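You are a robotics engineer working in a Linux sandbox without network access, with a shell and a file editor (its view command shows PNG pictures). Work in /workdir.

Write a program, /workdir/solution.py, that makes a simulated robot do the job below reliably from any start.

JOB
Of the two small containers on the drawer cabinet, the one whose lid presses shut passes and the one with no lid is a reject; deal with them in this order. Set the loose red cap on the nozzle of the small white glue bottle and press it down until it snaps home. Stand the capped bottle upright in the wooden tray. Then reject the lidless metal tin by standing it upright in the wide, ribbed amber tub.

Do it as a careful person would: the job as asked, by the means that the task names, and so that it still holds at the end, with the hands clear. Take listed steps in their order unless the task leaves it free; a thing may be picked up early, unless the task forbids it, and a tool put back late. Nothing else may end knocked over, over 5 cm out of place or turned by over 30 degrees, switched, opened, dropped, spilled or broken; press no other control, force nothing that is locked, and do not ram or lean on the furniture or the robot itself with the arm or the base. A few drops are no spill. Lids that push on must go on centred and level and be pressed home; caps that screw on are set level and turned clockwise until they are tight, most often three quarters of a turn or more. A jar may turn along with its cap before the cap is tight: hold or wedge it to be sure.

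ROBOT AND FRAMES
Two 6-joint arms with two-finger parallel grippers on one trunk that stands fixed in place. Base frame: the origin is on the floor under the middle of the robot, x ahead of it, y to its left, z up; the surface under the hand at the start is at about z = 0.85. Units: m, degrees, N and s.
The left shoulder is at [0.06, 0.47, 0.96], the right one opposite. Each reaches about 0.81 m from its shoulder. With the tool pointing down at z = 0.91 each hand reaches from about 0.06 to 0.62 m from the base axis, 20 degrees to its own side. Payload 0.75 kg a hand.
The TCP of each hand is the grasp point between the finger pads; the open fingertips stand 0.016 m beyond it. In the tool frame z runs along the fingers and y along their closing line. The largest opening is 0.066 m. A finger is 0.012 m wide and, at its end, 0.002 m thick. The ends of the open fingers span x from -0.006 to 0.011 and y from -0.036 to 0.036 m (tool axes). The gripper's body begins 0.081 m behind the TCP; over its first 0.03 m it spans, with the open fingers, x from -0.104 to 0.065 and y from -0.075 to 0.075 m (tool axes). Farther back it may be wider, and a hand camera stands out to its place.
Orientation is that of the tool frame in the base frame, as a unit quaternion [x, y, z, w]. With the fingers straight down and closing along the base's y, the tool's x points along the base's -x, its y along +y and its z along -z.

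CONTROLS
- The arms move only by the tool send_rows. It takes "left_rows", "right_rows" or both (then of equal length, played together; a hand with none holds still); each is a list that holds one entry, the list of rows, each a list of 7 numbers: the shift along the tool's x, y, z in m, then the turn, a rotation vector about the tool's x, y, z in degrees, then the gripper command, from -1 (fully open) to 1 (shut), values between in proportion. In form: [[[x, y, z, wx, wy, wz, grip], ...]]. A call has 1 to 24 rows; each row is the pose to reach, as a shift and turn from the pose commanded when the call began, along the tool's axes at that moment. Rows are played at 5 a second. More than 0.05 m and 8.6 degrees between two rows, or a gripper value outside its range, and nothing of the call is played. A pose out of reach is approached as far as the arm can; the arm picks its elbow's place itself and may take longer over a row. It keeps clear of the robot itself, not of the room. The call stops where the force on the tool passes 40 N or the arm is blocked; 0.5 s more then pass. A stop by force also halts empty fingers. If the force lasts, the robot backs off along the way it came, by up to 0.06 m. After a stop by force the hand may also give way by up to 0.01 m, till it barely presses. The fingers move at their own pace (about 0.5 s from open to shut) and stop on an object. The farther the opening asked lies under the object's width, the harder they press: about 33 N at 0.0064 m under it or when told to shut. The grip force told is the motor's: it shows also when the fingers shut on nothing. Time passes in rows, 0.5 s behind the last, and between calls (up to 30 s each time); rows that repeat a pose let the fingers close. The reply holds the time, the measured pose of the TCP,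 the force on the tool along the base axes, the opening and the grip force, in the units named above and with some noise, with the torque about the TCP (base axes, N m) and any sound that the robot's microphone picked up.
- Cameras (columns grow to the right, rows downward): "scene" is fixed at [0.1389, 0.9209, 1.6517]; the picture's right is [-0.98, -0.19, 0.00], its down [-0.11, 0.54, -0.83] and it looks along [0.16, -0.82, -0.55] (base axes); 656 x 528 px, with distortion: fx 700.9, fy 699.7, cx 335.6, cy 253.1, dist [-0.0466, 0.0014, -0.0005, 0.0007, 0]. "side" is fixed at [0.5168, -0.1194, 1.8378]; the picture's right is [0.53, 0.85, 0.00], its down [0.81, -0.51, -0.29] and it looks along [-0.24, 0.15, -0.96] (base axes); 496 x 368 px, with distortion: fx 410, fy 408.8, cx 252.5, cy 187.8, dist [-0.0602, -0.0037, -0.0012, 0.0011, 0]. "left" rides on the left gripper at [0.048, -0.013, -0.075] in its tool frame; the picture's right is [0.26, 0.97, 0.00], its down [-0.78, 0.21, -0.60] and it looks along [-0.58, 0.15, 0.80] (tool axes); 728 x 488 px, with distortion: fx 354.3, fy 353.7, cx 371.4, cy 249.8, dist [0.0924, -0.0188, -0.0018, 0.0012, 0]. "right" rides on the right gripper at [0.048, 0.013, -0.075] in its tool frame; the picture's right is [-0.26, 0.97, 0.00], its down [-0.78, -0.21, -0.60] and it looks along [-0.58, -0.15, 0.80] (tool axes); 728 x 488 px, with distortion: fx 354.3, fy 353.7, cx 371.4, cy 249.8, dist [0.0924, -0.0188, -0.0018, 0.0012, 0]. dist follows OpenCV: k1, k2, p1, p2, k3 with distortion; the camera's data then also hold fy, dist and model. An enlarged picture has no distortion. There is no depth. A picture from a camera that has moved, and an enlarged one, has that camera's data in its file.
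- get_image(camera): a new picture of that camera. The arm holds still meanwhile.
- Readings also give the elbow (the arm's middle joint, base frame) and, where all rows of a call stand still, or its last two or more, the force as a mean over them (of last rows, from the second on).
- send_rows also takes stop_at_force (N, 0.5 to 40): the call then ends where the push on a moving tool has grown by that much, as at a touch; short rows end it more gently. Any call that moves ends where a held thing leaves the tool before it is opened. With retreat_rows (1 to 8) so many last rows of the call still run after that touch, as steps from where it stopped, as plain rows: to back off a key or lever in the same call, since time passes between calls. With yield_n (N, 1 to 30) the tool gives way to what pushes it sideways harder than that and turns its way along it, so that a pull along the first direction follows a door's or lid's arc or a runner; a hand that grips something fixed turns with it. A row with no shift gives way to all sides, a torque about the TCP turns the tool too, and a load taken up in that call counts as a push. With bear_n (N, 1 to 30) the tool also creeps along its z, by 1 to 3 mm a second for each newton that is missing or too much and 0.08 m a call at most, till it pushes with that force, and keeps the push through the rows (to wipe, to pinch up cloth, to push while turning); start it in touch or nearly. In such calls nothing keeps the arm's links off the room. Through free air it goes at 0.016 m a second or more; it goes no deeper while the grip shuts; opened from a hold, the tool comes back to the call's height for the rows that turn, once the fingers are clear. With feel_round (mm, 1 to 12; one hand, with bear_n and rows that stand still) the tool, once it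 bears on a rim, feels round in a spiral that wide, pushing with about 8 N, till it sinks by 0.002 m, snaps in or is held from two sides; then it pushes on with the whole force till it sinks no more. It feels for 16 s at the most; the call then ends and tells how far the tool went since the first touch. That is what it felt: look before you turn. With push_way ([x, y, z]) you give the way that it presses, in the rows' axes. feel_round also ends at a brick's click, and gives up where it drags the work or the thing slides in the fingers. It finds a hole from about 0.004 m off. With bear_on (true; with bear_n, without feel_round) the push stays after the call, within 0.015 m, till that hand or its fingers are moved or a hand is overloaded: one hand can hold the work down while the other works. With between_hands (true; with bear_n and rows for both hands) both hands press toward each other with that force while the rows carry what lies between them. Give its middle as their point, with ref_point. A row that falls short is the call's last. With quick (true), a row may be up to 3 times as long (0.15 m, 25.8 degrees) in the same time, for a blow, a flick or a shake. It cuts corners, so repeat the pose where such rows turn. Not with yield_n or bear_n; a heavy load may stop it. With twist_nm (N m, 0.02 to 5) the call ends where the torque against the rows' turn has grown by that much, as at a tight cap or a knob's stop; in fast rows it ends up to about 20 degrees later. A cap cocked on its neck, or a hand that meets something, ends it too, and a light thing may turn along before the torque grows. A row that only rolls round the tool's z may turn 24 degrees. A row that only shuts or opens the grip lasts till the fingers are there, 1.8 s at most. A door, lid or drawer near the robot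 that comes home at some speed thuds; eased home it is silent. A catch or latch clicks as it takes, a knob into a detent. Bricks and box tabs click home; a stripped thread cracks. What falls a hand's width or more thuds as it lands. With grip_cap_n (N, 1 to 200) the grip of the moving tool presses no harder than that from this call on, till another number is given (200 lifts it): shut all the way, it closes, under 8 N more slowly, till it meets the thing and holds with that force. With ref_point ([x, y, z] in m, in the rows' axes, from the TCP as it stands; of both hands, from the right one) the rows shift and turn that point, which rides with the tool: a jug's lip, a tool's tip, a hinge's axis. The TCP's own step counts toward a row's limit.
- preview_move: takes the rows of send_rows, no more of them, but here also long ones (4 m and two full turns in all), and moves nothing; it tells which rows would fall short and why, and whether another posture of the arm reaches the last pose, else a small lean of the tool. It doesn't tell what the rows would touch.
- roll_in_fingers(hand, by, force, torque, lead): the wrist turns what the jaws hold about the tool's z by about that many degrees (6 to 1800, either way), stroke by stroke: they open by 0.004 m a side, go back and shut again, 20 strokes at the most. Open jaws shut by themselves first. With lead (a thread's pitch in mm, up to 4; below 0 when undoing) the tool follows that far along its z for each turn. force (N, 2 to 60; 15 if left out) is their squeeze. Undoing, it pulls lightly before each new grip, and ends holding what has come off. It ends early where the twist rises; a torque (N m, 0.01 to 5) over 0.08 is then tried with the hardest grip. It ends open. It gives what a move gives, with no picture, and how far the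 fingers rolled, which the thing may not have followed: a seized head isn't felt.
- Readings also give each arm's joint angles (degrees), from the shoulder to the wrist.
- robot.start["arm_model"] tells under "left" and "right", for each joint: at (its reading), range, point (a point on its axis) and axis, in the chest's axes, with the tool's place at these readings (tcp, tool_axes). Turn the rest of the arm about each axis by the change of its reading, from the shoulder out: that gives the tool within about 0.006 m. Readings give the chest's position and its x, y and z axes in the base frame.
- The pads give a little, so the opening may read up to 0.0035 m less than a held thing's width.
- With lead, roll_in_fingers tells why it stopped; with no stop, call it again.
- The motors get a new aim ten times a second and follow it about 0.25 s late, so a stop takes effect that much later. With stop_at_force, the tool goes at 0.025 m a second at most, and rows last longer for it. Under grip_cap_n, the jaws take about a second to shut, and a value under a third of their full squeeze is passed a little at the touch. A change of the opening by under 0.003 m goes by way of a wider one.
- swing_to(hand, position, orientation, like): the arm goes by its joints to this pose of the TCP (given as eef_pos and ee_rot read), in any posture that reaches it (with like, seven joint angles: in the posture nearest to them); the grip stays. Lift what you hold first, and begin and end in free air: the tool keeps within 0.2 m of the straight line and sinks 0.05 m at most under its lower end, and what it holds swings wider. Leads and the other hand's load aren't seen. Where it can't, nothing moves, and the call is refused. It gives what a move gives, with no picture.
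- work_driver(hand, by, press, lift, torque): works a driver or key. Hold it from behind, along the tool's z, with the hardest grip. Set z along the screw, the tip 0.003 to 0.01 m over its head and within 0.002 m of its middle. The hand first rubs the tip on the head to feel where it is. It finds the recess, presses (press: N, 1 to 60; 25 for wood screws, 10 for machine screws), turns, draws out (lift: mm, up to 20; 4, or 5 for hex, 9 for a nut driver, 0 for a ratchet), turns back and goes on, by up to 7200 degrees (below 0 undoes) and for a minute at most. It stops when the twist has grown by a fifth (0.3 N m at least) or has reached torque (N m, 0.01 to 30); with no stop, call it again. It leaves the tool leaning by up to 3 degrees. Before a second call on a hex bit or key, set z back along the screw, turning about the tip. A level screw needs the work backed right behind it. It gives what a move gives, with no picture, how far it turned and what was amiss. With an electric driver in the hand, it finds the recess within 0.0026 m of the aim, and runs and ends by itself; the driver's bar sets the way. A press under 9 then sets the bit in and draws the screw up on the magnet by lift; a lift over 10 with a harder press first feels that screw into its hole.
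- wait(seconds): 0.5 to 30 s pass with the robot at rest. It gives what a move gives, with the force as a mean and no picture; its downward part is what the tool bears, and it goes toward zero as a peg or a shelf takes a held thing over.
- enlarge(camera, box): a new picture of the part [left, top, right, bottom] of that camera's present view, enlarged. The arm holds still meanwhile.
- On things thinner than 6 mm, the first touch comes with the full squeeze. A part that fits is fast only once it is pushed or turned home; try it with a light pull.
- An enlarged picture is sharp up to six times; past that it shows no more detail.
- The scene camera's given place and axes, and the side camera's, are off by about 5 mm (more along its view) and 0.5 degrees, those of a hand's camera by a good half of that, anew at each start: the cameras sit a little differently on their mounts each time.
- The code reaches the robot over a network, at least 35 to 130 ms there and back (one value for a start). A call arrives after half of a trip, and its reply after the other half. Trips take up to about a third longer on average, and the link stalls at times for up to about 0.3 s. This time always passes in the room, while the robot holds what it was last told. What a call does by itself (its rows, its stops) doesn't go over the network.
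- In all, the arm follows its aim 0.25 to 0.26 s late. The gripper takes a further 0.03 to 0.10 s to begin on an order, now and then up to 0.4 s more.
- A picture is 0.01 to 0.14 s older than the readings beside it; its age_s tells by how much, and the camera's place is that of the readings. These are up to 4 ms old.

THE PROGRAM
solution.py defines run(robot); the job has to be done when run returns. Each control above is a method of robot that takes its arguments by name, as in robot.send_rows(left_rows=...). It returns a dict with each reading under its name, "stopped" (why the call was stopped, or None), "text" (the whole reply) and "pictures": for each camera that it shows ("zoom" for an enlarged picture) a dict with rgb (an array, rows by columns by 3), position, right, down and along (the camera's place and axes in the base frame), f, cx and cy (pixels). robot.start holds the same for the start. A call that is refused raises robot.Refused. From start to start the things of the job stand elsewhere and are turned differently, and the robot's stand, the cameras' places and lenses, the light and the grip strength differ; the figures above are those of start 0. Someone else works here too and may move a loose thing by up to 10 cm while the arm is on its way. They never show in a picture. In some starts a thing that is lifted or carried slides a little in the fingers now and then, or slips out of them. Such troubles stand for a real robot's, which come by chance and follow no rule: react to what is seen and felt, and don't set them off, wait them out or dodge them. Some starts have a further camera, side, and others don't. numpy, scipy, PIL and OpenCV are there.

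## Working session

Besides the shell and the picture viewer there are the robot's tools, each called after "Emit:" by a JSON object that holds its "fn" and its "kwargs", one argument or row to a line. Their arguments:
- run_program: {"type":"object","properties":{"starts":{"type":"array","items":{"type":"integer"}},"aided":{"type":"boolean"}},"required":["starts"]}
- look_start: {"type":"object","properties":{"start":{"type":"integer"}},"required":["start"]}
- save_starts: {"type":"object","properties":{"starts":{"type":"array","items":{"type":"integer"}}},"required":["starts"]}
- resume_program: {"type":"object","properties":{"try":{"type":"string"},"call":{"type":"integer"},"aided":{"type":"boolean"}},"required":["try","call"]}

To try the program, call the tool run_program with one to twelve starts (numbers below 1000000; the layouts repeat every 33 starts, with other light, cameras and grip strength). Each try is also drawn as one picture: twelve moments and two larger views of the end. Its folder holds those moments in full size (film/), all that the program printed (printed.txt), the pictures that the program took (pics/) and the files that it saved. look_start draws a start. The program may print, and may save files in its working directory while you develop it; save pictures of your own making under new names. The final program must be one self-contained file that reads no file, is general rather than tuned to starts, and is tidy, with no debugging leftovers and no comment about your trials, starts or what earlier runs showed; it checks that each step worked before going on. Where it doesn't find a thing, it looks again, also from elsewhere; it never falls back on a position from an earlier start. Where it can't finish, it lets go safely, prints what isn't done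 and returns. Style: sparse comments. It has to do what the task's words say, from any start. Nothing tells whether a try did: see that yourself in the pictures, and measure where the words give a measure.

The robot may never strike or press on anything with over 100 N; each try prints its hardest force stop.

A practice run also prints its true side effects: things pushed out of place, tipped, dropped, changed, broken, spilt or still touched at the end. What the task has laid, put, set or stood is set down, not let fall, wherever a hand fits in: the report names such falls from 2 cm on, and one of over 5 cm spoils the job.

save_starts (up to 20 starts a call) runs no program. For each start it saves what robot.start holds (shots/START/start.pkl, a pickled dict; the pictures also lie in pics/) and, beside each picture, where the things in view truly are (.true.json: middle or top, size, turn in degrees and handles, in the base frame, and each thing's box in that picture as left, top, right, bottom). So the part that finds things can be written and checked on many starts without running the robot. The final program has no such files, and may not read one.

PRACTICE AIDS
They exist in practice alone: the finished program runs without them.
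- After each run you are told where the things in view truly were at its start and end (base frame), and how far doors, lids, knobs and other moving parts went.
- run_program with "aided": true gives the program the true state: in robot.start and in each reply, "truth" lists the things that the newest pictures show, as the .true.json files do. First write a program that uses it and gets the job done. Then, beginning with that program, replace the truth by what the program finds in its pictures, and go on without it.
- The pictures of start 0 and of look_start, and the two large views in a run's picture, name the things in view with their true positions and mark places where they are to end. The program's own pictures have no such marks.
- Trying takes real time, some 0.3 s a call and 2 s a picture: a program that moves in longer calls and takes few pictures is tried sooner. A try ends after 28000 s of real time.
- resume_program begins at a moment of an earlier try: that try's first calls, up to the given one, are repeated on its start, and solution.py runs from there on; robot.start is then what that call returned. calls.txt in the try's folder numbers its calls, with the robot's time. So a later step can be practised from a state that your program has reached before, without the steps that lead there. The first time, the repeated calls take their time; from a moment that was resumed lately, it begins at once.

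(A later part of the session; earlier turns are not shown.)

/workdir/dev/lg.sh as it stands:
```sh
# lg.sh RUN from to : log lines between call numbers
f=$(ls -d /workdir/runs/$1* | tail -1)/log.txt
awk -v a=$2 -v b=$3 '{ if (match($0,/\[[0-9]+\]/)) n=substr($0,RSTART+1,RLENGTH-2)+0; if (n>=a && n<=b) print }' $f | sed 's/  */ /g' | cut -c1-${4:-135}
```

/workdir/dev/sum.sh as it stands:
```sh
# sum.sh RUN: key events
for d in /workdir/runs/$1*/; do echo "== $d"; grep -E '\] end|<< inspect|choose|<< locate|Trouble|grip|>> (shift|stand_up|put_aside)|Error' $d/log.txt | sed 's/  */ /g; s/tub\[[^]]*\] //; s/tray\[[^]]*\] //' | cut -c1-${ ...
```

Emit:
{"fn": "run_program", "kwargs": {
  "starts": [231,232,233,234,235,236,237],
  "aided": true
}}

```text
start 231: the program ran to its end; ended at 5050 s after 1225 calls; force stops 8, the hardest at 46 N; side effects: spare thin glue tipped; swab tin tipped; spare thin glue on the floor; swab tin was dropped, not set down; picture: runs/050_start231/film.png
truly, at the start (base frame, m): labelled thin-glue bottle middle [0.306, 0.008, 0.902], turned -41.0 degrees; wooden tray top [0.435, -0.19, 0.858], turned 88.0 degrees; swab tin middle [0.33, 0.156, 0.9], turned 150.0 degrees; wax tub top [0.562, 0.107, 0.862], turned 56.0 degrees; nozzle cap middle [0.315, 0.05, 0.862], turned 90.0 degrees; wooden tray middle [0.435, -0.19, 0.875], turned 90.0 degrees; amber glue tub middle [0.562, 0.107, 0.907], turned 56.0 degrees; top abrasives cabinet drawer middle [0.471, -0.03, 0.719], slid to 0.0 (shut 0.0, open 0.385); lid middle [0.48, 0.47, 1.033], turned -100.0 degrees
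truly, at the end (base frame, m): labelled thin-glue bottle middle [0.232, 0.112, 0.017], turned -123.0 degrees; wooden tray top [0.435, -0.19, 0.858], turned 88.0 degrees; wax tub top [0.562, 0.107, 0.862], turned 56.0 degrees; nozzle cap middle [0.315, 0.05, 0.862], turned 90.0 degrees; wooden tray middle [0.435, -0.19, 0.875], turned 90.0 degrees
truly, parts that move: top abrasives cabinet drawer slides from 0 (shut) to 385 (open) mm: 0 at the start, 0 to 0 on the way, 0 at the end; second abrasives cabinet drawer slides from 0 (shut) to 385 (open) mm: 0 at the start, 0 to 0 on the way, 0 at the end
s now the measured one
[523] Trouble: stopped in row 4 (left hand): the force on the tool passed its limit at 46 N (the readings are from after the stop); the commanded pose is now the measured one
[566] STOPPED stopped in row 7 (left hand): the force on the tool passed its limit at 40 N (the readings are from after the stop); the commanded pose is now the measured one
[567] Trouble: stopped in row 7 (left hand): the force on the tool passed its limit at 40 N (the readings are from after the stop); the commanded pose is now the measured one
[633] Trouble: the grip on the tin has failed
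[648] STOPPED stopped in row 3 (left hand): the force on the tool passed its limit at 40 N (the readings are from after the stop); the commanded pose is now the measured one
[649] Trouble: stopped in row 3 (left hand): the force on the tool passed its limit at 40 N (the readings are from after the stop); the commanded pose is now the measured one
[664] STOPPED stopped in row 3 (left hand): the force on the tool passed its limit at 40 N (the readings are from after the stop); the commanded pose is now the measured one
[665] Trouble: stopped in row 3 (left hand): the force on the tool passed its limit at 40 N (the readings are from after the stop); the commanded pose is now the measured one
[671] STOPPED stopped in row 4 (left hand): the force on the tool passed its limit at 40 N (the readings are from after the stop); the commanded pose is now the measured one
[672] Trouble: stopped in row 4 (left hand): the force on the tool passed its limit at 40 N (the readings are from after the stop); the commanded pose is now the measured one
[678] STOPPED stopped in row 4 (left hand): the force on the tool passed its limit at 40 N (the readings are from after the stop); the commanded pose is now the measured one
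[679] Trouble: stopped in row 4 (left hand): the force on the tool passed its limit at 40 N (the readings are from after the stop); the commanded pose is now the measured one
[777] Trouble: the grip on the tin has failed
[834] Trouble: there is no room at the tin
[842] SOUND thud, thud
[877] Trouble: there is no room at the tin
[886] Trouble: the tin has been moved
[900] Trouble: the bottle is not where it was
[962] Trouble: the bottle is not to be found
[1029] Trouble: the bottle is not to be found
[1098] Trouble: the bottle is not to be found
[1163] Trouble: the bottle is not to be found
[1221] Trouble: the bottle is not to be found
[1225] Not done: the tin is not in the tub

start 232: the program ran to its end; ended at 172 s after 94 calls; force stops 0; side effects: none; picture: runs/050_start232/film.png
truly, at the start (base frame, m): labelled thin-glue bottle middle [0.346, 0.005, 0.902], turned 37.0 degrees; wooden tray top [0.534, -0.19, 0.858], turned 88.0 degrees; swab tin middle [0.413, 0.187, 0.9], turned -149.0 degrees; wax tub top [0.652, 0.137, 0.862], turned -167.0 degrees; nozzle cap middle [0.414, 0.05, 0.862], turned 90.0 degrees; wooden tray middle [0.534, -0.19, 0.875], turned 90.0 degrees; lid middle [0.48, 0.47, 1.033], turned -100.0 degrees; top abrasives cabinet drawer middle [0.471, -0.03, 0.719], slid to 0.0 (shut 0.0, open 0.385); amber glue tub middle [0.652, 0.137, 0.907], turned -167.0 degrees
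truly, at the end (base frame, m): labelled thin-glue bottle middle [0.346, 0.005, 0.902], turned 37.0 degrees; wooden tray top [0.534, -0.19, 0.858], turned 88.0 degrees; swab tin middle [0.658, 0.147, 0.912], turned 92.0 degrees; wax tub top [0.651, 0.137, 0.862], turned -167.0 degrees; nozzle cap middle [0.414, 0.05, 0.862], turned 90.0 degrees; lid middle [0.48, 0.47, 1.033], turned -100.0 degrees; wood-glue bottle middle [0.48, 0.47, 0.944], turned -100.0 degrees; wooden tray middle [0.534, -0.19, 0.875], turned 90.0 degrees
truly, parts that move: top abrasives cabinet drawer slides from 0 (shut) to 385 (open) mm: 0 at the start, 0 to 0 on the way, 0 at the end
[19] Trouble: the tin has been moved
DROP from [349.2 216.8 903.6]
[39] Trouble: the held thing left the tool

start 233: the program ran to its end; ended at 115 s after 69 calls; force stops 0; side effects: none; picture: runs/050_start233/film.png
truly, at the start (base frame, m): labelled thin-glue bottle middle [0.463, -0.1, 0.902], turned 22.0 degrees; wooden tray top [0.414, -0.24, 0.858], turned 88.0 degrees; swab tin middle [0.346, 0.097, 0.9], turned 68.0 degrees; wax tub top [0.506, 0.078, 0.862], turned 88.0 degrees; nozzle cap middle [0.294, 0.0, 0.862], turned 90.0 degrees; amber glue tub middle [0.506, 0.078, 0.907], turned 88.0 degrees; wooden tray middle [0.414, -0.24, 0.875], turned 90.0 degrees; lid middle [0.48, 0.42, 1.033], turned -100.0 degrees; wood-glue bottle middle [0.48, 0.42, 0.944], turned -100.0 degrees
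truly, at the end (base frame, m): labelled thin-glue bottle middle [0.463, -0.1, 0.902], turned 22.0 degrees; wooden tray top [0.414, -0.24, 0.858], turned 88.0 degrees; swab tin middle [0.508, 0.075, 0.912], turned 91.0 degrees; wax tub top [0.506, 0.078, 0.862], turned 88.0 degrees; wooden tray middle [0.414, -0.24, 0.875], turned 90.0 degrees; nozzle cap middle [0.294, 0.0, 0.862], turned 90.0 degrees; lid middle [0.48, 0.42, 1.033], turned -100.0 degrees; wood-glue bottle middle [0.48, 0.42, 0.944], turned -100.0 degrees; amber glue tub middle [0.506, 0.078, 0.907], turned 88.0 degrees
truly, parts that move: top abrasives cabinet drawer slides from 0 (shut) to 385 (open) mm: 0 at the start, 0 to 0 on the way, 0 at the end; second abrasives cabinet drawer slides from 0 (shut) to 385 (open) mm: 0 at the start, 0 to 0 on the way, 0 at the end
DROP from [292.7  93.4 864.1]
[32] Trouble: the tin has slid in the fingers

start 234: the program ran to its end; ended at 104 s after 65 calls; force stops 0; side effects: none; picture: runs/050_start234/film.png
truly, at the start (base frame, m): labelled thin-glue bottle middle [0.465, -0.032, 0.902], turned 42.0 degrees; wooden tray top [0.427, -0.19, 0.858], turned 88.0 degrees; swab tin middle [0.312, 0.154, 0.9], turned 20.0 degrees; wax tub top [0.538, 0.137, 0.862], turned 155.0 degrees; nozzle cap middle [0.307, 0.05, 0.862], turned 90.0 degrees; wooden tray middle [0.427, -0.19, 0.875], turned 90.0 degrees; amber glue tub middle [0.538, 0.137, 0.907], turned 155.0 degrees; lid middle [0.48, 0.47, 1.033], turned -100.0 degrees
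truly, at the end (base frame, m): labelled thin-glue bottle middle [0.465, -0.032, 0.902], turned 42.0 degrees; wooden tray top [0.427, -0.19, 0.858], turned 88.0 degrees; swab tin middle [0.542, 0.138, 0.912], turned 33.0 degrees; wax tub top [0.539, 0.137, 0.862], turned 155.0 degrees; nozzle cap middle [0.307, 0.05, 0.862], turned 90.0 degrees; wooden tray middle [0.427, -0.19, 0.875], turned 90.0 degrees; lid middle [0.48, 0.47, 1.033], turned -100.0 degrees; wood-glue bottle middle [0.48, 0.47, 0.944], turned -100.0 degrees
truly, parts that move: top abrasives cabinet drawer slides from 0 (shut) to 385 (open) mm: 0 at the start, 0 to 0 on the way, 0 at the end; second abrasives cabinet drawer slides from 0 (shut) to 385 (open) mm: 0 at the start, 0 to 0 on the way, 0 at the end
DROP from [315.3 152.2 852.4]
[28] Trouble: the tin has slid in the fingers

start 235: the program ran to its end; ended at 1643 s after 416 calls; force stops 0; side effects: swab tin tipped; picture: runs/050_start235/film.png
truly, at the start (base frame, m): labelled thin-glue bottle middle [0.362, -0.048, 0.902], turned -74.0 degrees; wooden tray top [0.544, -0.29, 0.858], turned 88.0 degrees; swab tin middle [0.316, 0.073, 0.9], turned -92.0 degrees; wax tub top [0.55, 0.05, 0.862], turned 91.0 degrees; nozzle cap middle [0.424, -0.05, 0.862], turned 90.0 degrees; lid middle [0.48, 0.37, 1.033], turned -100.0 degrees; amber glue tub middle [0.55, 0.05, 0.907], turned 91.0 degrees; wood-glue bottle middle [0.48, 0.37, 0.944], turned -100.0 degrees; wooden tray middle [0.544, -0.29, 0.875], turned 90.0 degrees
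truly, at the end (base frame, m): labelled thin-glue bottle middle [0.362, -0.048, 0.902], turned -74.0 degrees; wooden tray top [0.544, -0.29, 0.858], turned 88.0 degrees; swab tin middle [0.336, 0.006, 0.908], turned -102.0 degrees; wax tub top [0.55, 0.05, 0.862], turned 91.0 degrees; lid middle [0.48, 0.37, 1.033], turned -100.0 degrees; wood-glue bottle middle [0.48, 0.37, 0.944], turned -100.0 degrees; nozzle cap middle [0.424, -0.05, 0.862], turned 90.0 degrees
truly, parts that move: top abrasives cabinet drawer slides from 0 (shut) to 385 (open) mm: 0 at the start, 0 to 0 on the way, 0 at the end; second abrasives cabinet drawer slides from 0 (shut) to 385 (open) mm: 0 at the start, 0 to 0 on the way, 0 at the end
DROP from [311.4  30.1 914.1]
[29] Trouble: the held thing left the tool
[106] Trouble: the tin is not to be found
[184] Trouble: the tin is not to be found
[262] Trouble: the tin is not to be found
[337] Trouble: the tin is not to be found
[414] Trouble: the tin is not to be found
[416] Not done: the tin is not in the tub

start 236: the program ran to its end; ended at 1413 s after 317 calls; force stops 0; side effects: swab tin tipped; swab tin on the floor; swab tin was dropped, not set down; picture: runs/050_start236/film.png
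truly, at the start (base frame, m): labelled thin-glue bottle middle [0.495, -0.096, 0.902], turned -3.0 degrees; wooden tray top [0.439, -0.24, 0.858], turned 88.0 degrees; swab tin middle [0.311, 0.109, 0.9], turned -139.0 degrees; wax tub top [0.513, 0.044, 0.862], turned -175.0 degrees; nozzle cap middle [0.319, 0.0, 0.862], turned 90.0 degrees; wooden tray middle [0.439, -0.24, 0.875], turned 90.0 degrees; amber glue tub middle [0.513, 0.044, 0.907], turned -175.0 degrees; lid middle [0.48, 0.42, 1.033], turned -100.0 degrees; teaspoon middle [0.639, -0.33, 0.857], turned 90.0 degrees; wood-glue bottle middle [0.48, 0.42, 0.944], turned -100.0 degrees; top abrasives cabinet drawer middle [0.471, -0.08, 0.719], slid to 0.0 (shut 0.0, open 0.385)
truly, at the end (base frame, m): labelled thin-glue bottle middle [0.495, -0.096, 0.902], turned -3.0 degrees; wooden tray top [0.439, -0.24, 0.858], turned 88.0 degrees; swab tin middle [0.127, 0.264, 0.05], turned -143.0 degrees; wax tub top [0.513, 0.044, 0.862], turned -175.0 degrees; wooden tray middle [0.439, -0.24, 0.875], turned 90.0 degrees; nozzle cap middle [0.319, 0.0, 0.862], turned 90.0 degrees; lid middle [0.48, 0.42, 1.033], turned -100.0 degrees; wood-glue bottle middle [0.48, 0.42, 0.944], turned -100.0 degrees
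truly, parts that move: top abrasives cabinet drawer slides from 0 (shut) to 385 (open) mm: 0 at the start, 0 to 0 on the way, 0 at the end; second abrasives cabinet drawer slides from 0 (shut) to 385 (open) mm: 0 at the start, 0 to 0 on the way, 0 at the end
DROP from [ 311.   111.5 1003.2]
[24] SOUND thud
[25] SOUND thud
[26] Trouble: the held thing left the tool
[82] Trouble: the tin is not to be found
[140] Trouble: the tin is not to be found
[198] Trouble: the tin is not to be found
[255] Trouble: the tin is not to be found
[315] Trouble: the tin is not to be found
[317] Not done: the tin is not in the tub

start 237: the program ran to its end; ended at 1331 s after 244 calls; force stops 0; side effects: swab tin tipped; swab tin was dropped, not set down; picture: runs/050_start237/film.png
truly, at the start (base frame, m): labelled thin-glue bottle middle [0.46, 0.107, 0.902], turned -11.0 degrees; wooden tray top [0.53, -0.119, 0.858], turned 88.0 degrees; swab tin middle [0.408, 0.227, 0.9], turned 104.0 degrees; wax tub top [0.623, 0.109, 0.862], turned 96.0 degrees; nozzle cap middle [0.41, 0.121, 0.862], turned 90.0 degrees; wooden tray middle [0.53, -0.119, 0.875], turned 90.0 degrees; lid middle [0.53, 0.47, 1.033], turned -100.0 degrees; amber glue tub middle [0.623, 0.109, 0.907], turned 96.0 degrees; wood-glue bottle middle [0.53, 0.47, 0.944], turned -100.0 degrees
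truly, at the end (base frame, m): labelled thin-glue bottle middle [0.46, 0.107, 0.902], turned -11.0 degrees; wooden tray top [0.53, -0.119, 0.858], turned 88.0 degrees; swab tin middle [0.234, 0.273, 0.032], turned -84.0 degrees; wax tub top [0.623, 0.109, 0.862], turned 96.0 degrees; nozzle cap middle [0.41, 0.121, 0.862], turned 90.0 degrees; lid middle [0.53, 0.47, 1.033], turned -100.0 degrees
truly, parts that move: top abrasives cabinet drawer slides from 0 (shut) to 385 (open) mm: 0 at the start, 0 to 0 on the way, 0 at the end
DROP from [401.6 226.8 952. ]
[24] SOUND thud, thud
[25] SOUND thud
[26] Trouble: the held thing left the tool
[68] Trouble: the tin is not to be found
[110] Trouble: the tin is not to be found
[154] Trouble: the tin is not to be found
[196] Trouble: the tin is not to be found
[242] Trouble: the tin is not to be found
[244] Not done: the tin is not in the tub
```

```bash
cd /workdir; sh dev/sum.sh 050_start231 70 130
```

```text
== /workdir/runs/050_start231/
[7] choose tin 0.011 left 25.0 [ 49.2 0.3 116.6 0.2 38.1 -0.4]
[22] grip 0.0625 0.0635
[29] Trouble: the held thing left the tool
[81] << inspect tin False tin[ 61.1 -513.3 51. ] bottle[ 4.2 -0.2 0. ] cap[ 4. -0.1 0.1]
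[86] << inspect tin False tin[ 15.7 -558.7 33.2] bottle[ 4.3 -0.3 0. ] cap[ 4. -0.2 0.1]
[98] << inspect tin False tin[ 30.1 -152.1 34.1] bottle[ 4.4 -0.3 0. ] cap[ 4.1 -0.2 0.1]
[110] << locate tin False bottle[ 4.4 -0.3 0. ] cap[ 4.1 -0.2 0.1]
[110] Trouble: the tin is not to be found
[110] error Trouble
[135] << inspect tin False tin[ 30.5 -168.9 34.2] bottle[ 4.4 -0.2 0. ] cap[ 4.1 -0.1 0.1]
[145] << inspect tin False tin[ 51.6 -466.2 33.8] bottle[ 4.4 -0.2 0. ] cap[ 4.1 -0.1 0.1]
[165] end [-0. 1. -0.] [np.float64(0.0)]
[171] << inspect tin False tin[ 21. -436.7 37. ] bottle[ 4.3 -0. 0. ] cap[4. 0.1 0.1]
[191] << inspect tin False tin[ 30.3 -146.1 33.7] bottle[ 4.3 -0. 0. ] cap[4. 0.1 0.1]
[203] << locate tin False bottle[ 4.3 -0. 0. ] cap[4. 0.1 0.1]
[203] Trouble: the tin is not to be found
[203] error Trouble
[250] end [-0.1 1. -0.1] [np.float64(0.0)]
[256] << inspect tin False tin[ 16.9 -438.5 32.6] bottle[4.2 0.2 0. ] cap[3.9 0.3 0.1]
[267] << inspect tin False tin[ 63.4 -640.4 52. ] bottle[4.4 0. 0. ] cap[4.2 0.1 0.1]
[272] << inspect tin False tin[ 17.7 -651.3 34.6] bottle[4.1 0. 0. ] cap[3.8 0.1 0.1]
[284] << inspect tin False tin[ 30. -142.6 33.9] bottle[4.1 0. 0. ] cap[3.9 0.1 0.1]
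[296] << locate tin False bottle[4.1 0. 0. ] cap[3.9 0.1 0.1]
[296] Trouble: the tin is not to be found
[296] error Trouble
[304] << inspect tin False tin[ 30.2 -138.2 33.6] bottle[4.1 0.1 0. ] cap[3.9 0.1 0.1]
[337] << inspect tin False tin[ 62. -69.7 34.5] bottle[4.1 0.1 0. ] cap[3.9 0.1 0.1]
[351] << inspect tin False tin[ 52.3 -445.3 53. ] bottle[4.1 0. 0. ] cap[3.8 0.1 0.1]
[362] << inspect tin False tin[ 61.8 -638.1 36.1] bottle[ 3.8 -0.1 0. ] cap[3.6 0. 0.1]
[367] << inspect tin False tin[ 60.5 -637.4 35.8] bottle[ 3.7 -0.1 0. ] cap[ 3.5 -0. 0.1]
[379] << inspect tin False tin[ 29.8 -140. 34.7] bottle[ 3.7 -0.1 0. ] cap[ 3.5 -0. 0.1]
[389] end [0. 1. 0.] [np.float64(-0.69)]
[389] << inspect tin True tin[ 29.7 -91.4 34.8] bottle[ 4.2 -0.5 0. ] cap[ 4. -0.4 0.1]
[389] << locate tin True tin[ 29.7 -91.4 34.8] bottle[ 4.2 -0.5 0. ] cap[ 4. -0.4 0.1]
[389] choose tin -0.0164 left 40.0 [ 66.4 38.9 80.5 -20. 109.5 157.9]
[417] grip 0.0001 0.0635
[417] Trouble: the grip on the tin has failed
[417] error Trouble
[420] choose tin -0.0164 left 40.0 [ 66.2 38.4 80.6 -19.6 109. 158.4]
[488] grip 0.0 0.0635
[488] Trouble: the grip on the tin has failed
[488] error Trouble
[491] choose tin -0.0164 left 40.0 [ 66.5 38.8 80.9 -19.4 108.6 158.3]
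[498] Trouble: stopped in row 5 (left hand): the force on the tool passed its limit at 40 N (the readings are from after the stop)
[500] choose tin -0.0164 left 40.0 [ 66.5 38.8 80.9 -19.4 108.6 158.3]
[513] Trouble: stopped in row 3 (left hand): the force on the tool passed its limit at 40 N (the readings are from after the stop)
[515] choose tin -0.0164 left 40.0 [ 66.7 39.1 81.1 -19.3 108.3 158.5]
[523] Trouble: stopped in row 4 (left hand): the force on the tool passed its limit at 46 N (the readings are from after the stop)
[525] choose tin -0.0164 left 40.0 [ 66.8 39.1 81.1 -19.3 108.3 158.5]
[567] Trouble: stopped in row 7 (left hand): the force on the tool passed its limit at 40 N (the readings are from after the stop)
[569] choose tin -0.0164 left 40.0 [ 66.9 39.2 81.2 -19.1 108. 158.8]
[633] grip 0.0001 0.0635
[633] Trouble: the grip on the tin has failed
[633] error Trouble
[636] choose tin -0.0165 left 40.0 [ 67. 39.6 80.6 -19. 108.2 158.7]
[649] Trouble: stopped in row 3 (left hand): the force on the tool passed its limit at 40 N (the readings are from after the stop)
[651] choose tin -0.0172 left 40.0 [ 67. 39.9 80.5 -18.6 107.7 159.1]
[665] Trouble: stopped in row 3 (left hand): the force on the tool passed its limit at 40 N (the readings are from after the stop)
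[667] choose tin -0.0172 left 40.0 [ 67. 40. 80.4 -18.5 107.8 159. ]
[672] Trouble: stopped in row 4 (left hand): the force on the tool passed its limit at 40 N (the readings are from after the stop)
[674] choose tin -0.0216 left 40.0 [ 66.7 39.7 82.7 -18.7 105.6 159.3]
[679] Trouble: stopped in row 4 (left hand): the force on the tool passed its limit at 40 N (the readings are from after the stop)
[681] choose tin -0.0216 left 40.0 [ 66.7 39.7 82.7 -18.7 105.6 159.3]
[777] grip 0.0001 0.0635
[777] Trouble: the grip on the tin has failed
[777] error Trouble
[780] choose tin -0.0201 left 40.0 [ 67.4 39.6 83. -18.5 106.1 159.8]
[834] Trouble: there is no room at the tin
[834] error Trouble
[836] choose tin -inf
```

View /workdir/runs/050_start231/film.png

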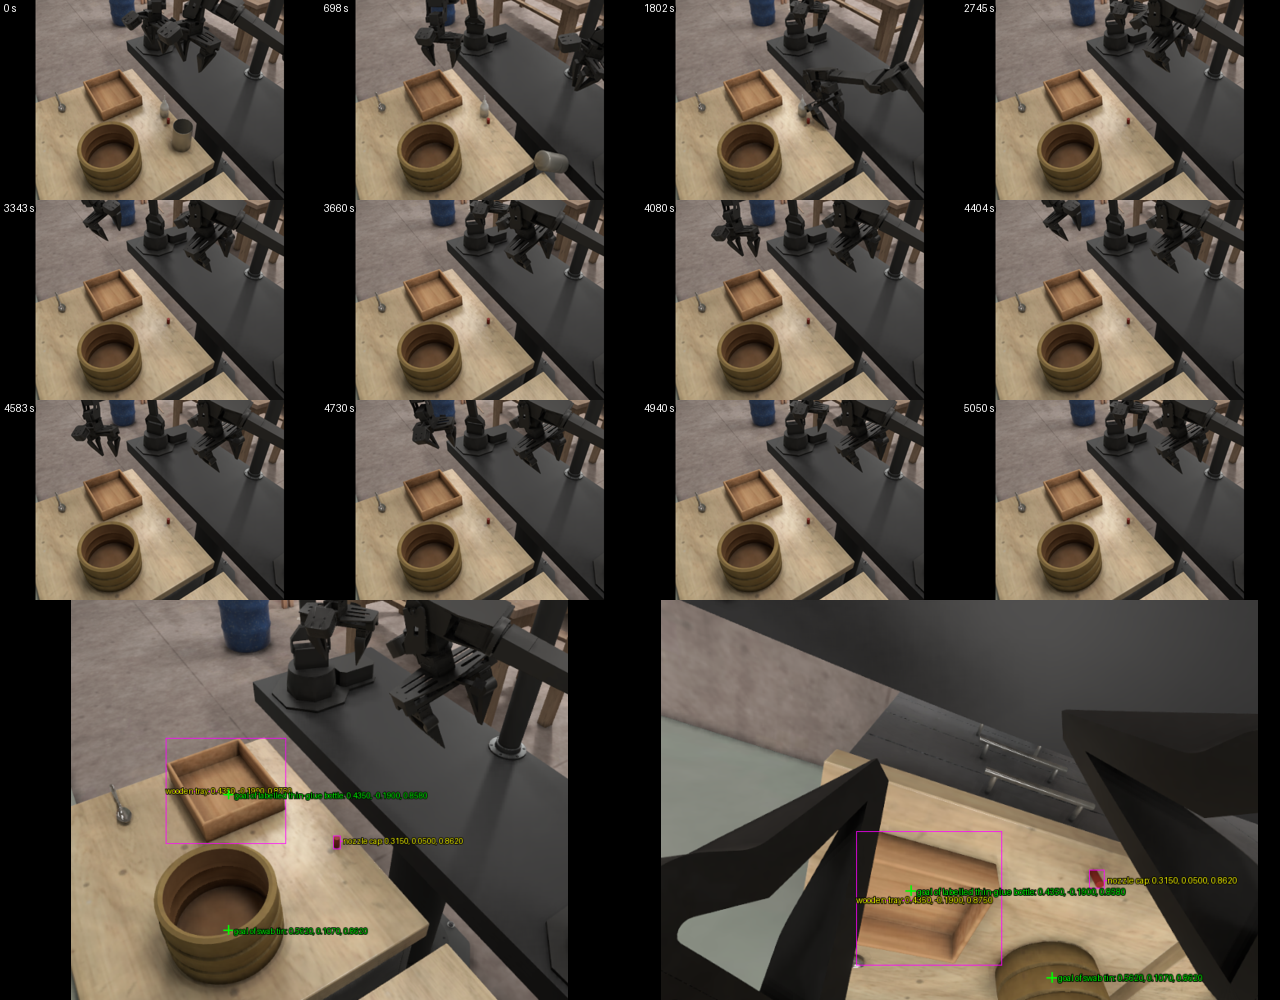

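```bash
cd /workdir; echo '{}' > dev/plan.json; sh dev/lg.sh 050_start231 29 60 120 | grep -v ">>" | head -70; echo ...; sh dev/lg.sh 050_start231 380 420 150 | grep -E "tin|Troub"
```

```text
[29] Trouble: the held thing left the tool
[29] error Stopped
[32] << recover None tub[3. 0.2 0.6] tray[ 3.4 0.5 -0.1] bottle[ 3.2 -1. 0. ] cap[ 2.9 -0.9 0.1]
 [33] scene f629 tin s0.47/0.29 c0.30 v1.00 at [249.3 173.4 904.2] [ 0. -0. 1.]
 [33] scene f629 tin s0.57/0.40 c0.60 v1.00 at [257.4 194.9 879.3] [0. 1. 0.]
 [34] scene f2582 tin s0.56/0.38 c0.59 v1.00 miss [3.1 2.1 3.3] [1.1 0.9 0.9] z0.4
 [34] scene f629 tin s0.47/0.29 c0.30 v1.00 at [249.2 173.2 904. ] [ 0. -0. 1.]
 [34] scene f629 tin s0.57/0.40 c0.60 v1.00 at [257.4 194.8 879.2] [0. 1. 0.]
 [35] scene f2582 tin s0.55/0.38 c0.60 v1.00 miss [ 3.3 -2.7 3.6] [0.4 2.2 1.3] z0.5
 [36] side f447 tin s0.60/0.31 c0.24 v0.94 at [284.4 31.9 893.8] [0. 0. 1.]
 [36] side f447 tin s0.48/0.35 c0.54 v0.94 at [249.4 96.9 881.9] [0. 1. 0.]
 [37] side f2236 tin s0.45/0.32 c0.54 v0.91 miss [ 0.5 4.8 -3.2] [ 0.6 -1.3 -0.1] z0.4
 [37] side f447 tin s0.55/0.29 c0.41 v0.97 at [260.5 3.3 896.6] [-0. -0. 1.]
 [37] side f447 tin s0.90/0.12 c0.78 v0.20 at [249.9 369.8 881.9] [-0. 1. -0.]
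 [38] left f354 tin s0.27/0.17 c0.19 v1.00 at [505.2 227.1 896.5] [ 0. -0. 1.]
 [38] left f354 tin s0.80/0.32 c0.68 v0.43 at [242.2 53. 870.1] [-0. 1. -0.]
 [39] left f420 tin s0.21/0.13 c0.62 v0.46 miss [7.5 2. 4.6] [ 3.3 -2.5 11.4] z1.3
 [39] left f354 tin s0.55/0.37 c0.44 v0.43 at [ 358.1 -130.8 902.1] [0. 0. 1.]
 [39] left f354 tin s0.80/0.32 c0.68 v0.43 at [242.2 53. 870. ] [-0. 1. -0.]
 [40] left f420 tin s0.23/0.16 c0.64 v0.46 miss [7. 2.3 3.6] [ 4.7 -3.4 11.8] z1.4
 [41] right tin none
 [41] right tin none
 [41] right f354 tin s0.34/0.23 c0.25 v1.00 at [581.8 -22.9 906.1] [0. 0.1 1. ]
 [41] right f354 tin s0.43/0.23 c0.24 v0.92 at [ 321.4 -354.2 887. ] [ 1. 0. -0.]
 [43] left f354 tin s0.49/0.19 c0.31 v0.72 at [409.4 263.2 904.5] [-0. -0.1 1. ]
 [43] left f354 tin s0.64/0.24 c0.61 v0.61 at [452.8 266.5 881.6] [1. 0. 0.]
 [43] left f354 tin s0.43/0.36 c0.41 v0.62 at [647.1 -18.9 896.4] [0.1 0. 1. ]
 [43] left f354 tin s0.67/0.40 c0.55 v0.56 at [ 315.6 -308.6 876. ] [-0.4 0.9 0.1]
 [44] left f1326 tin s0.44/0.29 c0.54 v0.55 miss [-1.3 19.3 6.8] [ 1.3 1.5 -0.6] z0.7
 [45] scene f629 tin s0.49/0.28 c0.31 v1.00 at [258. 182.4 901.4] [ 0. -0. 1.]
 [45] scene f629 tin s0.58/0.40 c0.60 v1.00 at [262.2 198.9 888.3] [-0. 1. 0.]
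 [46] scene f2562 tin s0.57/0.38 c0.60 v1.00 miss [-4.8 -1.1 -2.5] [-1.3 -3.5 1.1] z0.5
 [46] scene f629 tin s0.49/0.26 c0.32 v1.00 at [273.9 198.9 906.5] [-0. 0. 1.]
 [46] scene f629 tin s0.71/0.29 c0.74 v0.50 at [422.5 328. 881.3] [ 1. 0. -0.]
 [47] scene f2178 tin s0.65/0.26 c0.72 v0.54 miss [ 2.8 0.4 -0.6] [-0. 2.9 -0.7] z0.9
 [49] left f354 tin s0.25/0.17 c0.11 v1.00 at [514.5 228.9 893.8] [-0. 0. 1.]
 [49] left f354 tin s0.49/0.20 c0.28 v0.39 at [467.9 294.3 876.3] [1. 0. 0.]
 [49] left f354 tin s0.66/0.24 c0.34 v0.32 at [ 609.2 -343.8 894.8] [0.1 0.1 1. ]
 [49] left f354 tin s0.53/0.17 c0.31 v0.65 at [702.9 254.2 883.1] [ 1. 0.2 -0. ]
 [50] scene f629 tin s0.48/0.23 c0.33 v1.00 at [261.4 185.8 894. ] [0. 0. 1.]
 [50] scene f629 tin s0.62/0.36 c0.52 v1.00 at [253.6 204.2 890.1] [-0. 1. 0.]
 [51] scene f2560 tin s0.57/0.41 c0.60 v1.00 miss [ 3.5 -10.9 -3.2] [ 1.6 0.3 -0.7] z1.1
 [51] scene f629 tin s0.42/0.28 c0.33 v1.00 at [288.3 213.9 905.1] [ 0. -0. 1.]
 [51] scene f629 tin s0.62/0.35 c0.53 v1.00 at [254.1 204.6 890.9] [-0. 1. 0.]
 [52] scene f2560 tin s0.56/0.36 c0.61 v1.00 miss [ 0.7 -15.7 -7.5] [-1.1 0.2 0.7] z1.3
 [55] right tin none
 [55] right f354 tin s0.66/0.53 c0.05 v0.23 at [323. 43.3 881.3] [0. 1. 0.]
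 [55] right f354 tin s0.38/0.12 c0.30 v1.00 at [669.4 37.1 907.3] [-0. 0.1 1. ]
 [55] right f354 tin s0.65/0.29 c0.76 v0.44 at [247.2 -63.8 895. ] [0. 1. 0.]
 [56] scene f629 tin s0.42/0.24 c0.31 v1.00 at [259.9 184.3 905.5] [-0. -0. 1.]
 [56] scene f629 tin s0.56/0.41 c0.60 v1.00 at [259.3 196.7 882.9] [0. 1. 0.]
 [57] scene f2562 tin s0.56/0.36 c0.60 v1.00 miss [0.9 1.3 2.7] [0.7 0.6 0.6] z0.3
 [57] scene f629 tin s0.42/0.24 c0.31 v1.00 at [259.3 183.7 904.3] [ 0. -0. 1.]
 [57] scene f629 tin s0.56/0.41 c0.60 v1.00 at [259.3 196.7 882.9] [0. 1. 0.]
 [58] scene f2562 tin s0.55/0.36 c0.60 v1.00 miss [-2.9 -0.2 -4.5] [0.5 0.1 0.7] z0.4
...
 [380] scene f2674 tin s0.54/0.37 c0.60 v1.00 miss [1.2 3. 4.9] [ 1.9 -0.1 1.3] z0.7
 [383] right f354 tin s0.15/0.12 c0.39 v0.45 at [350.1 37.7 903.6] [-0.1 0.1 1. ]
 [383] right f354 tin s0.91/0.37 c0.46 v0.41 at [338.5 121.7 883. ] [0.2 1. 0. ]
 [384] right f456 tin s0.86/0.36 c0.95 v0.45 miss [ 0.3 7.6 -6.3] [ 1.7 -2.4 -0.3] z0.2
[384] >> inspect tin t=1135
 [389] scene f1960 tin s0.01/0.01 c0.00 v0.26 miss [-3.6 -7. 18.3] [ 87.5 -12.7 -0. ] z2.3
 [389] side f1651 tin s0.04/0.02 c0.00 v1.00 miss [ 0.9 1. 15.1] [ 89. -13.8 0. ] z18.1
 [389] left f463 tin s0.60/0.13 c0.28 v0.60 miss [-29.7 -19.9 25. ] [ 83.8 -12.8 -20.6] z20.1
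 [389] scene f1960 tin s0.02/0.01 c-0.02 v0.60 miss [-4. -1.9 -1.4] [ 0.9 -0.3 -81.6] z15.4
 [389] side f1651 tin s0.17/0.02 c0.01 v1.00 miss [-5.2 0.1 0.8] [-11. 2.1 -80.6] z20.8
 [389] left f463 tin s0.68/0.30 c0.57 v0.81 miss [-39.2 28.2 8.8] [ 3. -3.1 14.1] z2.4
 [389] scene f1960 tin s0.82/0.35 c0.50 v0.41 miss [-46.8 53.8 -8. ] [-1.7 -0.1 -4.2] z3.4
 [389] side f1651 tin s0.52/0.07 c0.61 v0.65 miss [-9.3 -8.9 -4.6] [ 7.1 0. -1.1] z3.0
[389] << inspect tin True tub[4.1 1. 0.6] tray[ 4.5 1.4 -0.1] tin[ 29.7 -91.4 34.8] bottle[ 4.2 -0.5 0. ] cap[ 4. -0.4 0.1]
[389] << locate tin True tub[4.1 1. 0.6] tray[ 4.5 1.4 -0.1] tin[ 29.7 -91.4 34.8] bottle[ 4.2 -0.5 0. ] cap[ 4. -0.4 0.1]
[389] choose tin -0.0164 left 40.0 [ 66.4 38.9 80.5 -20. 109.5 157.9]
[389] >> pick tin t=1147
 [394] left f354 tin s0.70/0.22 c0.61 v0.89 miss [ 9.6 -23.7 27.3] [-0.5 -0.3 1.3] z2.3
 [395] left f644 tin s0.68/0.19 c0.62 v0.88 miss [ 1.5 -3.1 1.4] [ 0.6 -2. 0.3] z1.1
 [397] left f354 tin s0.62/0.34 c0.56 v0.88 miss [-1.7 -2.4 2.4] [-0.2 1.8 0.1] z1.2
 [398] left f577 tin s0.59/0.28 c0.59 v0.89 miss [-0.2 1.1 1. ] [-0.3 -2.3 0. ] z1.3
 [405] left f583 tin s0.49/0.27 c0.53 v0.88 miss [ 2. 1.1 -20.2] [2.9 1.5 1. ] z10.9
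 [406] scene f3183 tin s0.60/0.27 c0.63 v0.89 miss [-1.3 -2. -2.9] [ 3.8 5.7 -1.9] z1.8
 [411] left f579 tin s0.49/0.25 c0.52 v0.89 miss [ 2.7 12. -22.6] [2.9 1.4 1. ] z10.4
 [412] scene f3183 tin s0.62/0.20 c0.62 v0.94 miss [3.9 3. 6.8] [-0.4 1.1 -0.2] z0.6
 [415] left f494 tin s0.50/0.29 c0.50 v0.80 miss [ 2.5 -2.6 -29.7] [ 3.8 -0.1 1.6] z13.4
 [416] scene f3183 tin s0.57/0.27 c0.62 v0.67 miss [2.3 1.4 3.8] [-2.1 2.1 0.7] z0.9
[417] Trouble: the grip on the tin has failed
[417] error Trouble
[420] << recover None tub[4. 0.5 0.6] tray[ 4.5 0.9 -0.1] tin[ 29.7 -92.1 35.4] bottle[3.2 0. 0. ] cap[ 3.9 -0.9 0.1]
[420] choose tin -0.0164 left 40.0 [ 66.2 38.4 80.6 -19.6 109. 158.4]
[420] >> pick tin t=1164
```

```bash
cd /workdir; cat dev/sh.py; python dev/sh.py 050_start231 a 34 37 384 395 w400; ls runs/050_start231/tr | grep -E "^0(34|37)|^38|^395"; sed -n 95,185p src/c_view.py; sed -n 60,110p src/d_search.py
```

```text
import sys,glob,cv2; sys.path.insert(0,'/workdir/dev')
from common import sheet
run=sorted(glob.glob(f'/workdir/runs/{sys.argv[1]}*'))[-1]; out=sys.argv[2]; ids=sys.argv[3:]
w=int(ids.pop()[1:]) if ids[-1][0]=='w' else 660
ims=[]
for i in ids:
    f=glob.glob(f'{run}/tr/{int(i):03d}_*')[0]; im=cv2.imread(f)[...,::-1].copy(); cv2.putText(im,f.split('/')[-1][:-4],(5,22),0,.8,(0,255,255),2); ims.append(im)
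sheet(ims,min(len(ims),max(2,1980//w) if len(ims)>4 else 2),f'/workdir/v/{out}.png',w)
034_scene.jpg
037_side.jpg
380_scene.jpg
383_right.jpg
384_right.jpg
389_left.jpg
389_scene.jpg
389_side.jpg
395_left.jpg
        best = (merit * np.exp(-0.5 * (across[1:-1] / (0.75 * reach)) ** 2)).argmax(1)
        i = np.arange(len(pixels))
        l, m, r = left[i, best], mid[i, best], right[i, best]
        offset = across[1:-1][best] + step * np.clip(0.5 * (l - r) / np.minimum(l - 2 * m + r, -1e-9), -1, 1)
        if step < 0.9:
            offset = offset + self.steepest(pixels + offset[:, None] * normals, normals, tangents)
        return offset, merit[i, best]

    def steepest(self, pixels, normals, tangents):
        """How far from these edge points the plain picture changes most; its logarithm leans to the dark side."""
        across = np.arange(-5, 6) * 0.5
        at = (pixels[:, None, None] + across[None, :, None, None] * normals[:, None, None]
              + np.arange(-2, 3)[None, None, :, None] * 0.8 * tangents[:, None, None])
        strip = self.sample(self.plain, at).mean(2)
        strip = 2 * strip - strip.mean(2, keepdims=True) * 1.2
        change = np.diff(strip, axis=1)
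        slope = np.maximum((change * change[:, 3:7].sum(1, keepdims=True)).sum(2), 0)
        weight = np.maximum(slope - 0.5 * slope[:, 2:8].max(1, keepdims=True), 0) + 1e-6
        return weight @ (across[1:] - 0.25) / weight.sum(1)


def hidden(points, eye, things):
    """Which points lie behind one of the (shape, pose) things as seen from eye."""
    out = np.zeros(len(points), bool)
    ways = unit(eye - points)
    for shape, pose in things:
        middle = pose([0, 0, shape.height / 2])
        span = np.hypot(shape.radius, shape.height / 2)
        far = ((middle - points) * ways).sum(1)[:, None] + np.linspace(-span, span, 48)
        way = pose.inv()(points[:, None] + far[..., None] * ways[:, None])
        out |= ((shape.distance(way) < -0.02 * shape.radius) & (far > 0.05 * span)).any(1)
    return out


def outline(view, shape, pose, others):
    """Visible model edges: points, their pixels and their normals in the picture."""
    points, normals = shape.edges(pose.inv()(view.pose.p))
    points, normals = pose(points), unit((normals @ pose.R.T @ view.pose.R)[:, :2])
    pixels = view.project(points)
    own = ~hidden(points, view.pose.p, [(shape, pose)])
    keep = own & view.sees(pixels) & ~hidden(points, view.pose.p, others)
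    return points[keep], pixels[keep], normals[keep], keep.sum() / max(own.sum(), 1)


class Fit:
    """A fitted pose; support is the share of the visible edges that the picture bears out, and firm is that share
    in the weakest direction. The edges alone would move it on by pull, with the covariance scatter."""

    def __init__(self, pose, support=0.0, firm=0.0, seen=0.0, pull=None, scatter=None):
        self.pose, self.support, self.firm, self.seen, self.pull, self.scatter = pose, support, firm, seen, pull, scatter
        self.colour, self.guess = 0.0, pose

    @property
    def merit(self):
        return self.support * ramp(self.colour, 0, 0.6) * ramp(self.seen, 0.1, 0.6)

    @property
    def credit(self):
        """The merit of a find, which two long edges alone do not make."""
        return self.merit * ramp(self.firm, 0.1, 0.4)


def freedom(shift, lean):
    """The covariance of a pose that may be off by shift metres and lean degrees."""
    return np.diag(np.r_[np.broadcast_to(shift, 3), np.radians(np.broadcast_to(lean, 3))] ** 2)


def refine(view, shape, pose, doubt, slack, others=()):
    """Fit a pose, whose covariance is doubt, to the picture's edges from slack metres off."""
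    pivot, prior = np.array([0, 0, shape.height / 2]), np.linalg.inv(doubt)
    first, scale = pose, view.f / max((pose(pivot) - view.pose.p) @ view.pose.axis, 0.02)
    fine = float(np.clip(0.3 * MM * scale, 1.2, 3.0))
    for reach in np.r_[np.geomspace(max(slack * scale, 2 * fine), 2 * fine, 6), 2 * fine, 1.5 * fine]:
        points, pixels, normals, seen = outline(view, shape, pose, others)
        if len(points) < 12:
            return Fit(first)
        offset, strength = view.find_edges(pixels, normals, reach)
        c, centre = (points - view.pose.p) @ view.pose.R, pose(pivot)
        slope = view.f / c[:, 2:] * np.c_[normals, -(normals * c[:, :2]).sum(1) / c[:, 2]] @ view.pose.R.T
        J = np.c_[slope, np.cross(points - centre, slope)]
        done = np.r_[centre - first(pivot), rotvec(pose.R @ first.R.T)]
        trust, step = np.clip((strength - 0.02) / 0.12, 0, 1), np.zeros(6)
        for width in (1.5, 1.0, 0.7, 0.5):
            w = trust * np.maximum(1 - ((offset - J @ step) / (width * reach)) ** 2, 0) ** 2 / (0.4 * reach) ** 2
            step = np.linalg.solve((J.T * w) @ J + prior, J.T @ (w * offset) - prior @ done)
        pose = pose.turned(turn(step[3:]), centre).shifted(step[:3])
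    rest = offset - J @ step
    borne = (np.abs(rest) < 0.7 * fine) * ramp(strength, 0.02, 0.08)
    firm = eigvalsh((normals.T * borne) @ normals, normals.T @ normals + 0.03 * len(points) * np.eye(2))[0]
    scatter = np.linalg.inv((J.T * w) @ J + np.linalg.inv(freedom(0.1, 40)))
    return Fit(pose, borne.mean(), firm, seen, scatter @ J.T @ (w * rest), scatter)
    jump = (view.sample(view.colour, pixels + across) - view.sample(view.colour, pixels - across)) * [2.5, 2.5, 1]
    return pose.shifted(shifts[(ramp(np.linalg.norm(jump, axis=2), 0.03, 0.16) * view.sees(pixels)).sum(1).argmax()])


def search(view, shape, middle, spread, attitudes, doubt, others, plane=np.eye(3)[:2], judge=lambda fit: fit.credit):
    """Best fit of the thing with its middle within spread of a point of the plane; attitudes are its possible axes."""
    like = likeness(view, shape)
    step = min(max(0.22 * shape.radius, 0.002), 0.012)
    a, b = (np.arange(-s, s + step / 2, step) for s in np.broadcast_to(spread, 2))
    grid = (middle + a[:, None, None] * plane[0] + b[None, :, None] * plane[1]).reshape(-1, 3)
    if shape is CAP:
        near = view.sample(cv2.dilate(like, np.ones((9, 9))), view.project(grid)) > 0.3
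    else:
        near = np.ones(len(grid), bool)
    guesses = [(1.0, Pose(middle - attitudes[0][:, 2] * shape.height / 2, attitudes[0]))]
    for R in attitudes:
        places, score = grid - R[:, 2] * shape.height / 2, np.zeros(len(grid))
        if near.any():
            score[near] = colour_scores(view, shape, like, places[near], R)
        smooth = cv2.GaussianBlur(score.reshape(len(a), len(b)), (0, 0), 0.8)
        peaks = np.flatnonzero((smooth == maximum_filter(smooth, 7)).ravel() & (score > 0.2))
        guesses += [(score[k], Pose(places[k], R)) for k in peaks]

    def fitted(pose, slack):
        fit = refine(view, shape, pose, doubt, slack * shape.radius + 0.002, others)
        fit.colour = colour_scores(view, shape, like, fit.pose.p[None], fit.pose.R)[0]
        fit.guess = Pose(fit.pose(shape.height / 2 * UP) - pose.axis * shape.height / 2, pose.R)
        return fit

    guesses, few = [pose for _, pose in sorted(guesses, key=lambda guess: -guess[0])], 5 + len(attitudes) // 3
    best = max((fitted(pose, slack) for pose in guesses[:few] for slack in (0.2, 0.07)), key=judge)
    if best.support < 0.85:
        shifts = block(*[np.arange(-15, 16) * step / 2] * 2, (0,))[:, :2] @ plane
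        best = max([best] + [fitted(sharpest(view, shape, pose, shifts, step / 2, others), 0.07)
                             for pose in guesses[:few + 10]], key=judge)
    if 0.3 < best.support < 0.85:
        hops = [0.17 * shape.radius * (np.cos(a) * plane[0] + np.sin(a) * plane[1]) for a in np.arange(8) * np.pi / 4]
        best = max([best] + [fitted(best.guess.shifted(hop), 0.07) for hop in hops], key=judge)
    return best


def attitudes_of(shape, lying):
    if lying:
        return [pointing(yaw, 90) for yaw in range(0, 180 if shape in (CAP, TIN) else 360, 10)]
    return [rot_z(a) for a in np.radians(np.arange(-90, 90, 15))] if shape is TRAY else [np.eye(3)]


def rim_drop(view, shape, pose, height, others):
    """How sharply the light drops inward where the mouth's rim would be, were it at this height; None out of sight."""
    if shape is CAP:
        radius, reach, arc = 0.003, 1.2, np.add.outer([-np.pi / 2, np.pi / 2], np.linspace(-0.4, 0.4, 10)).ravel()
```

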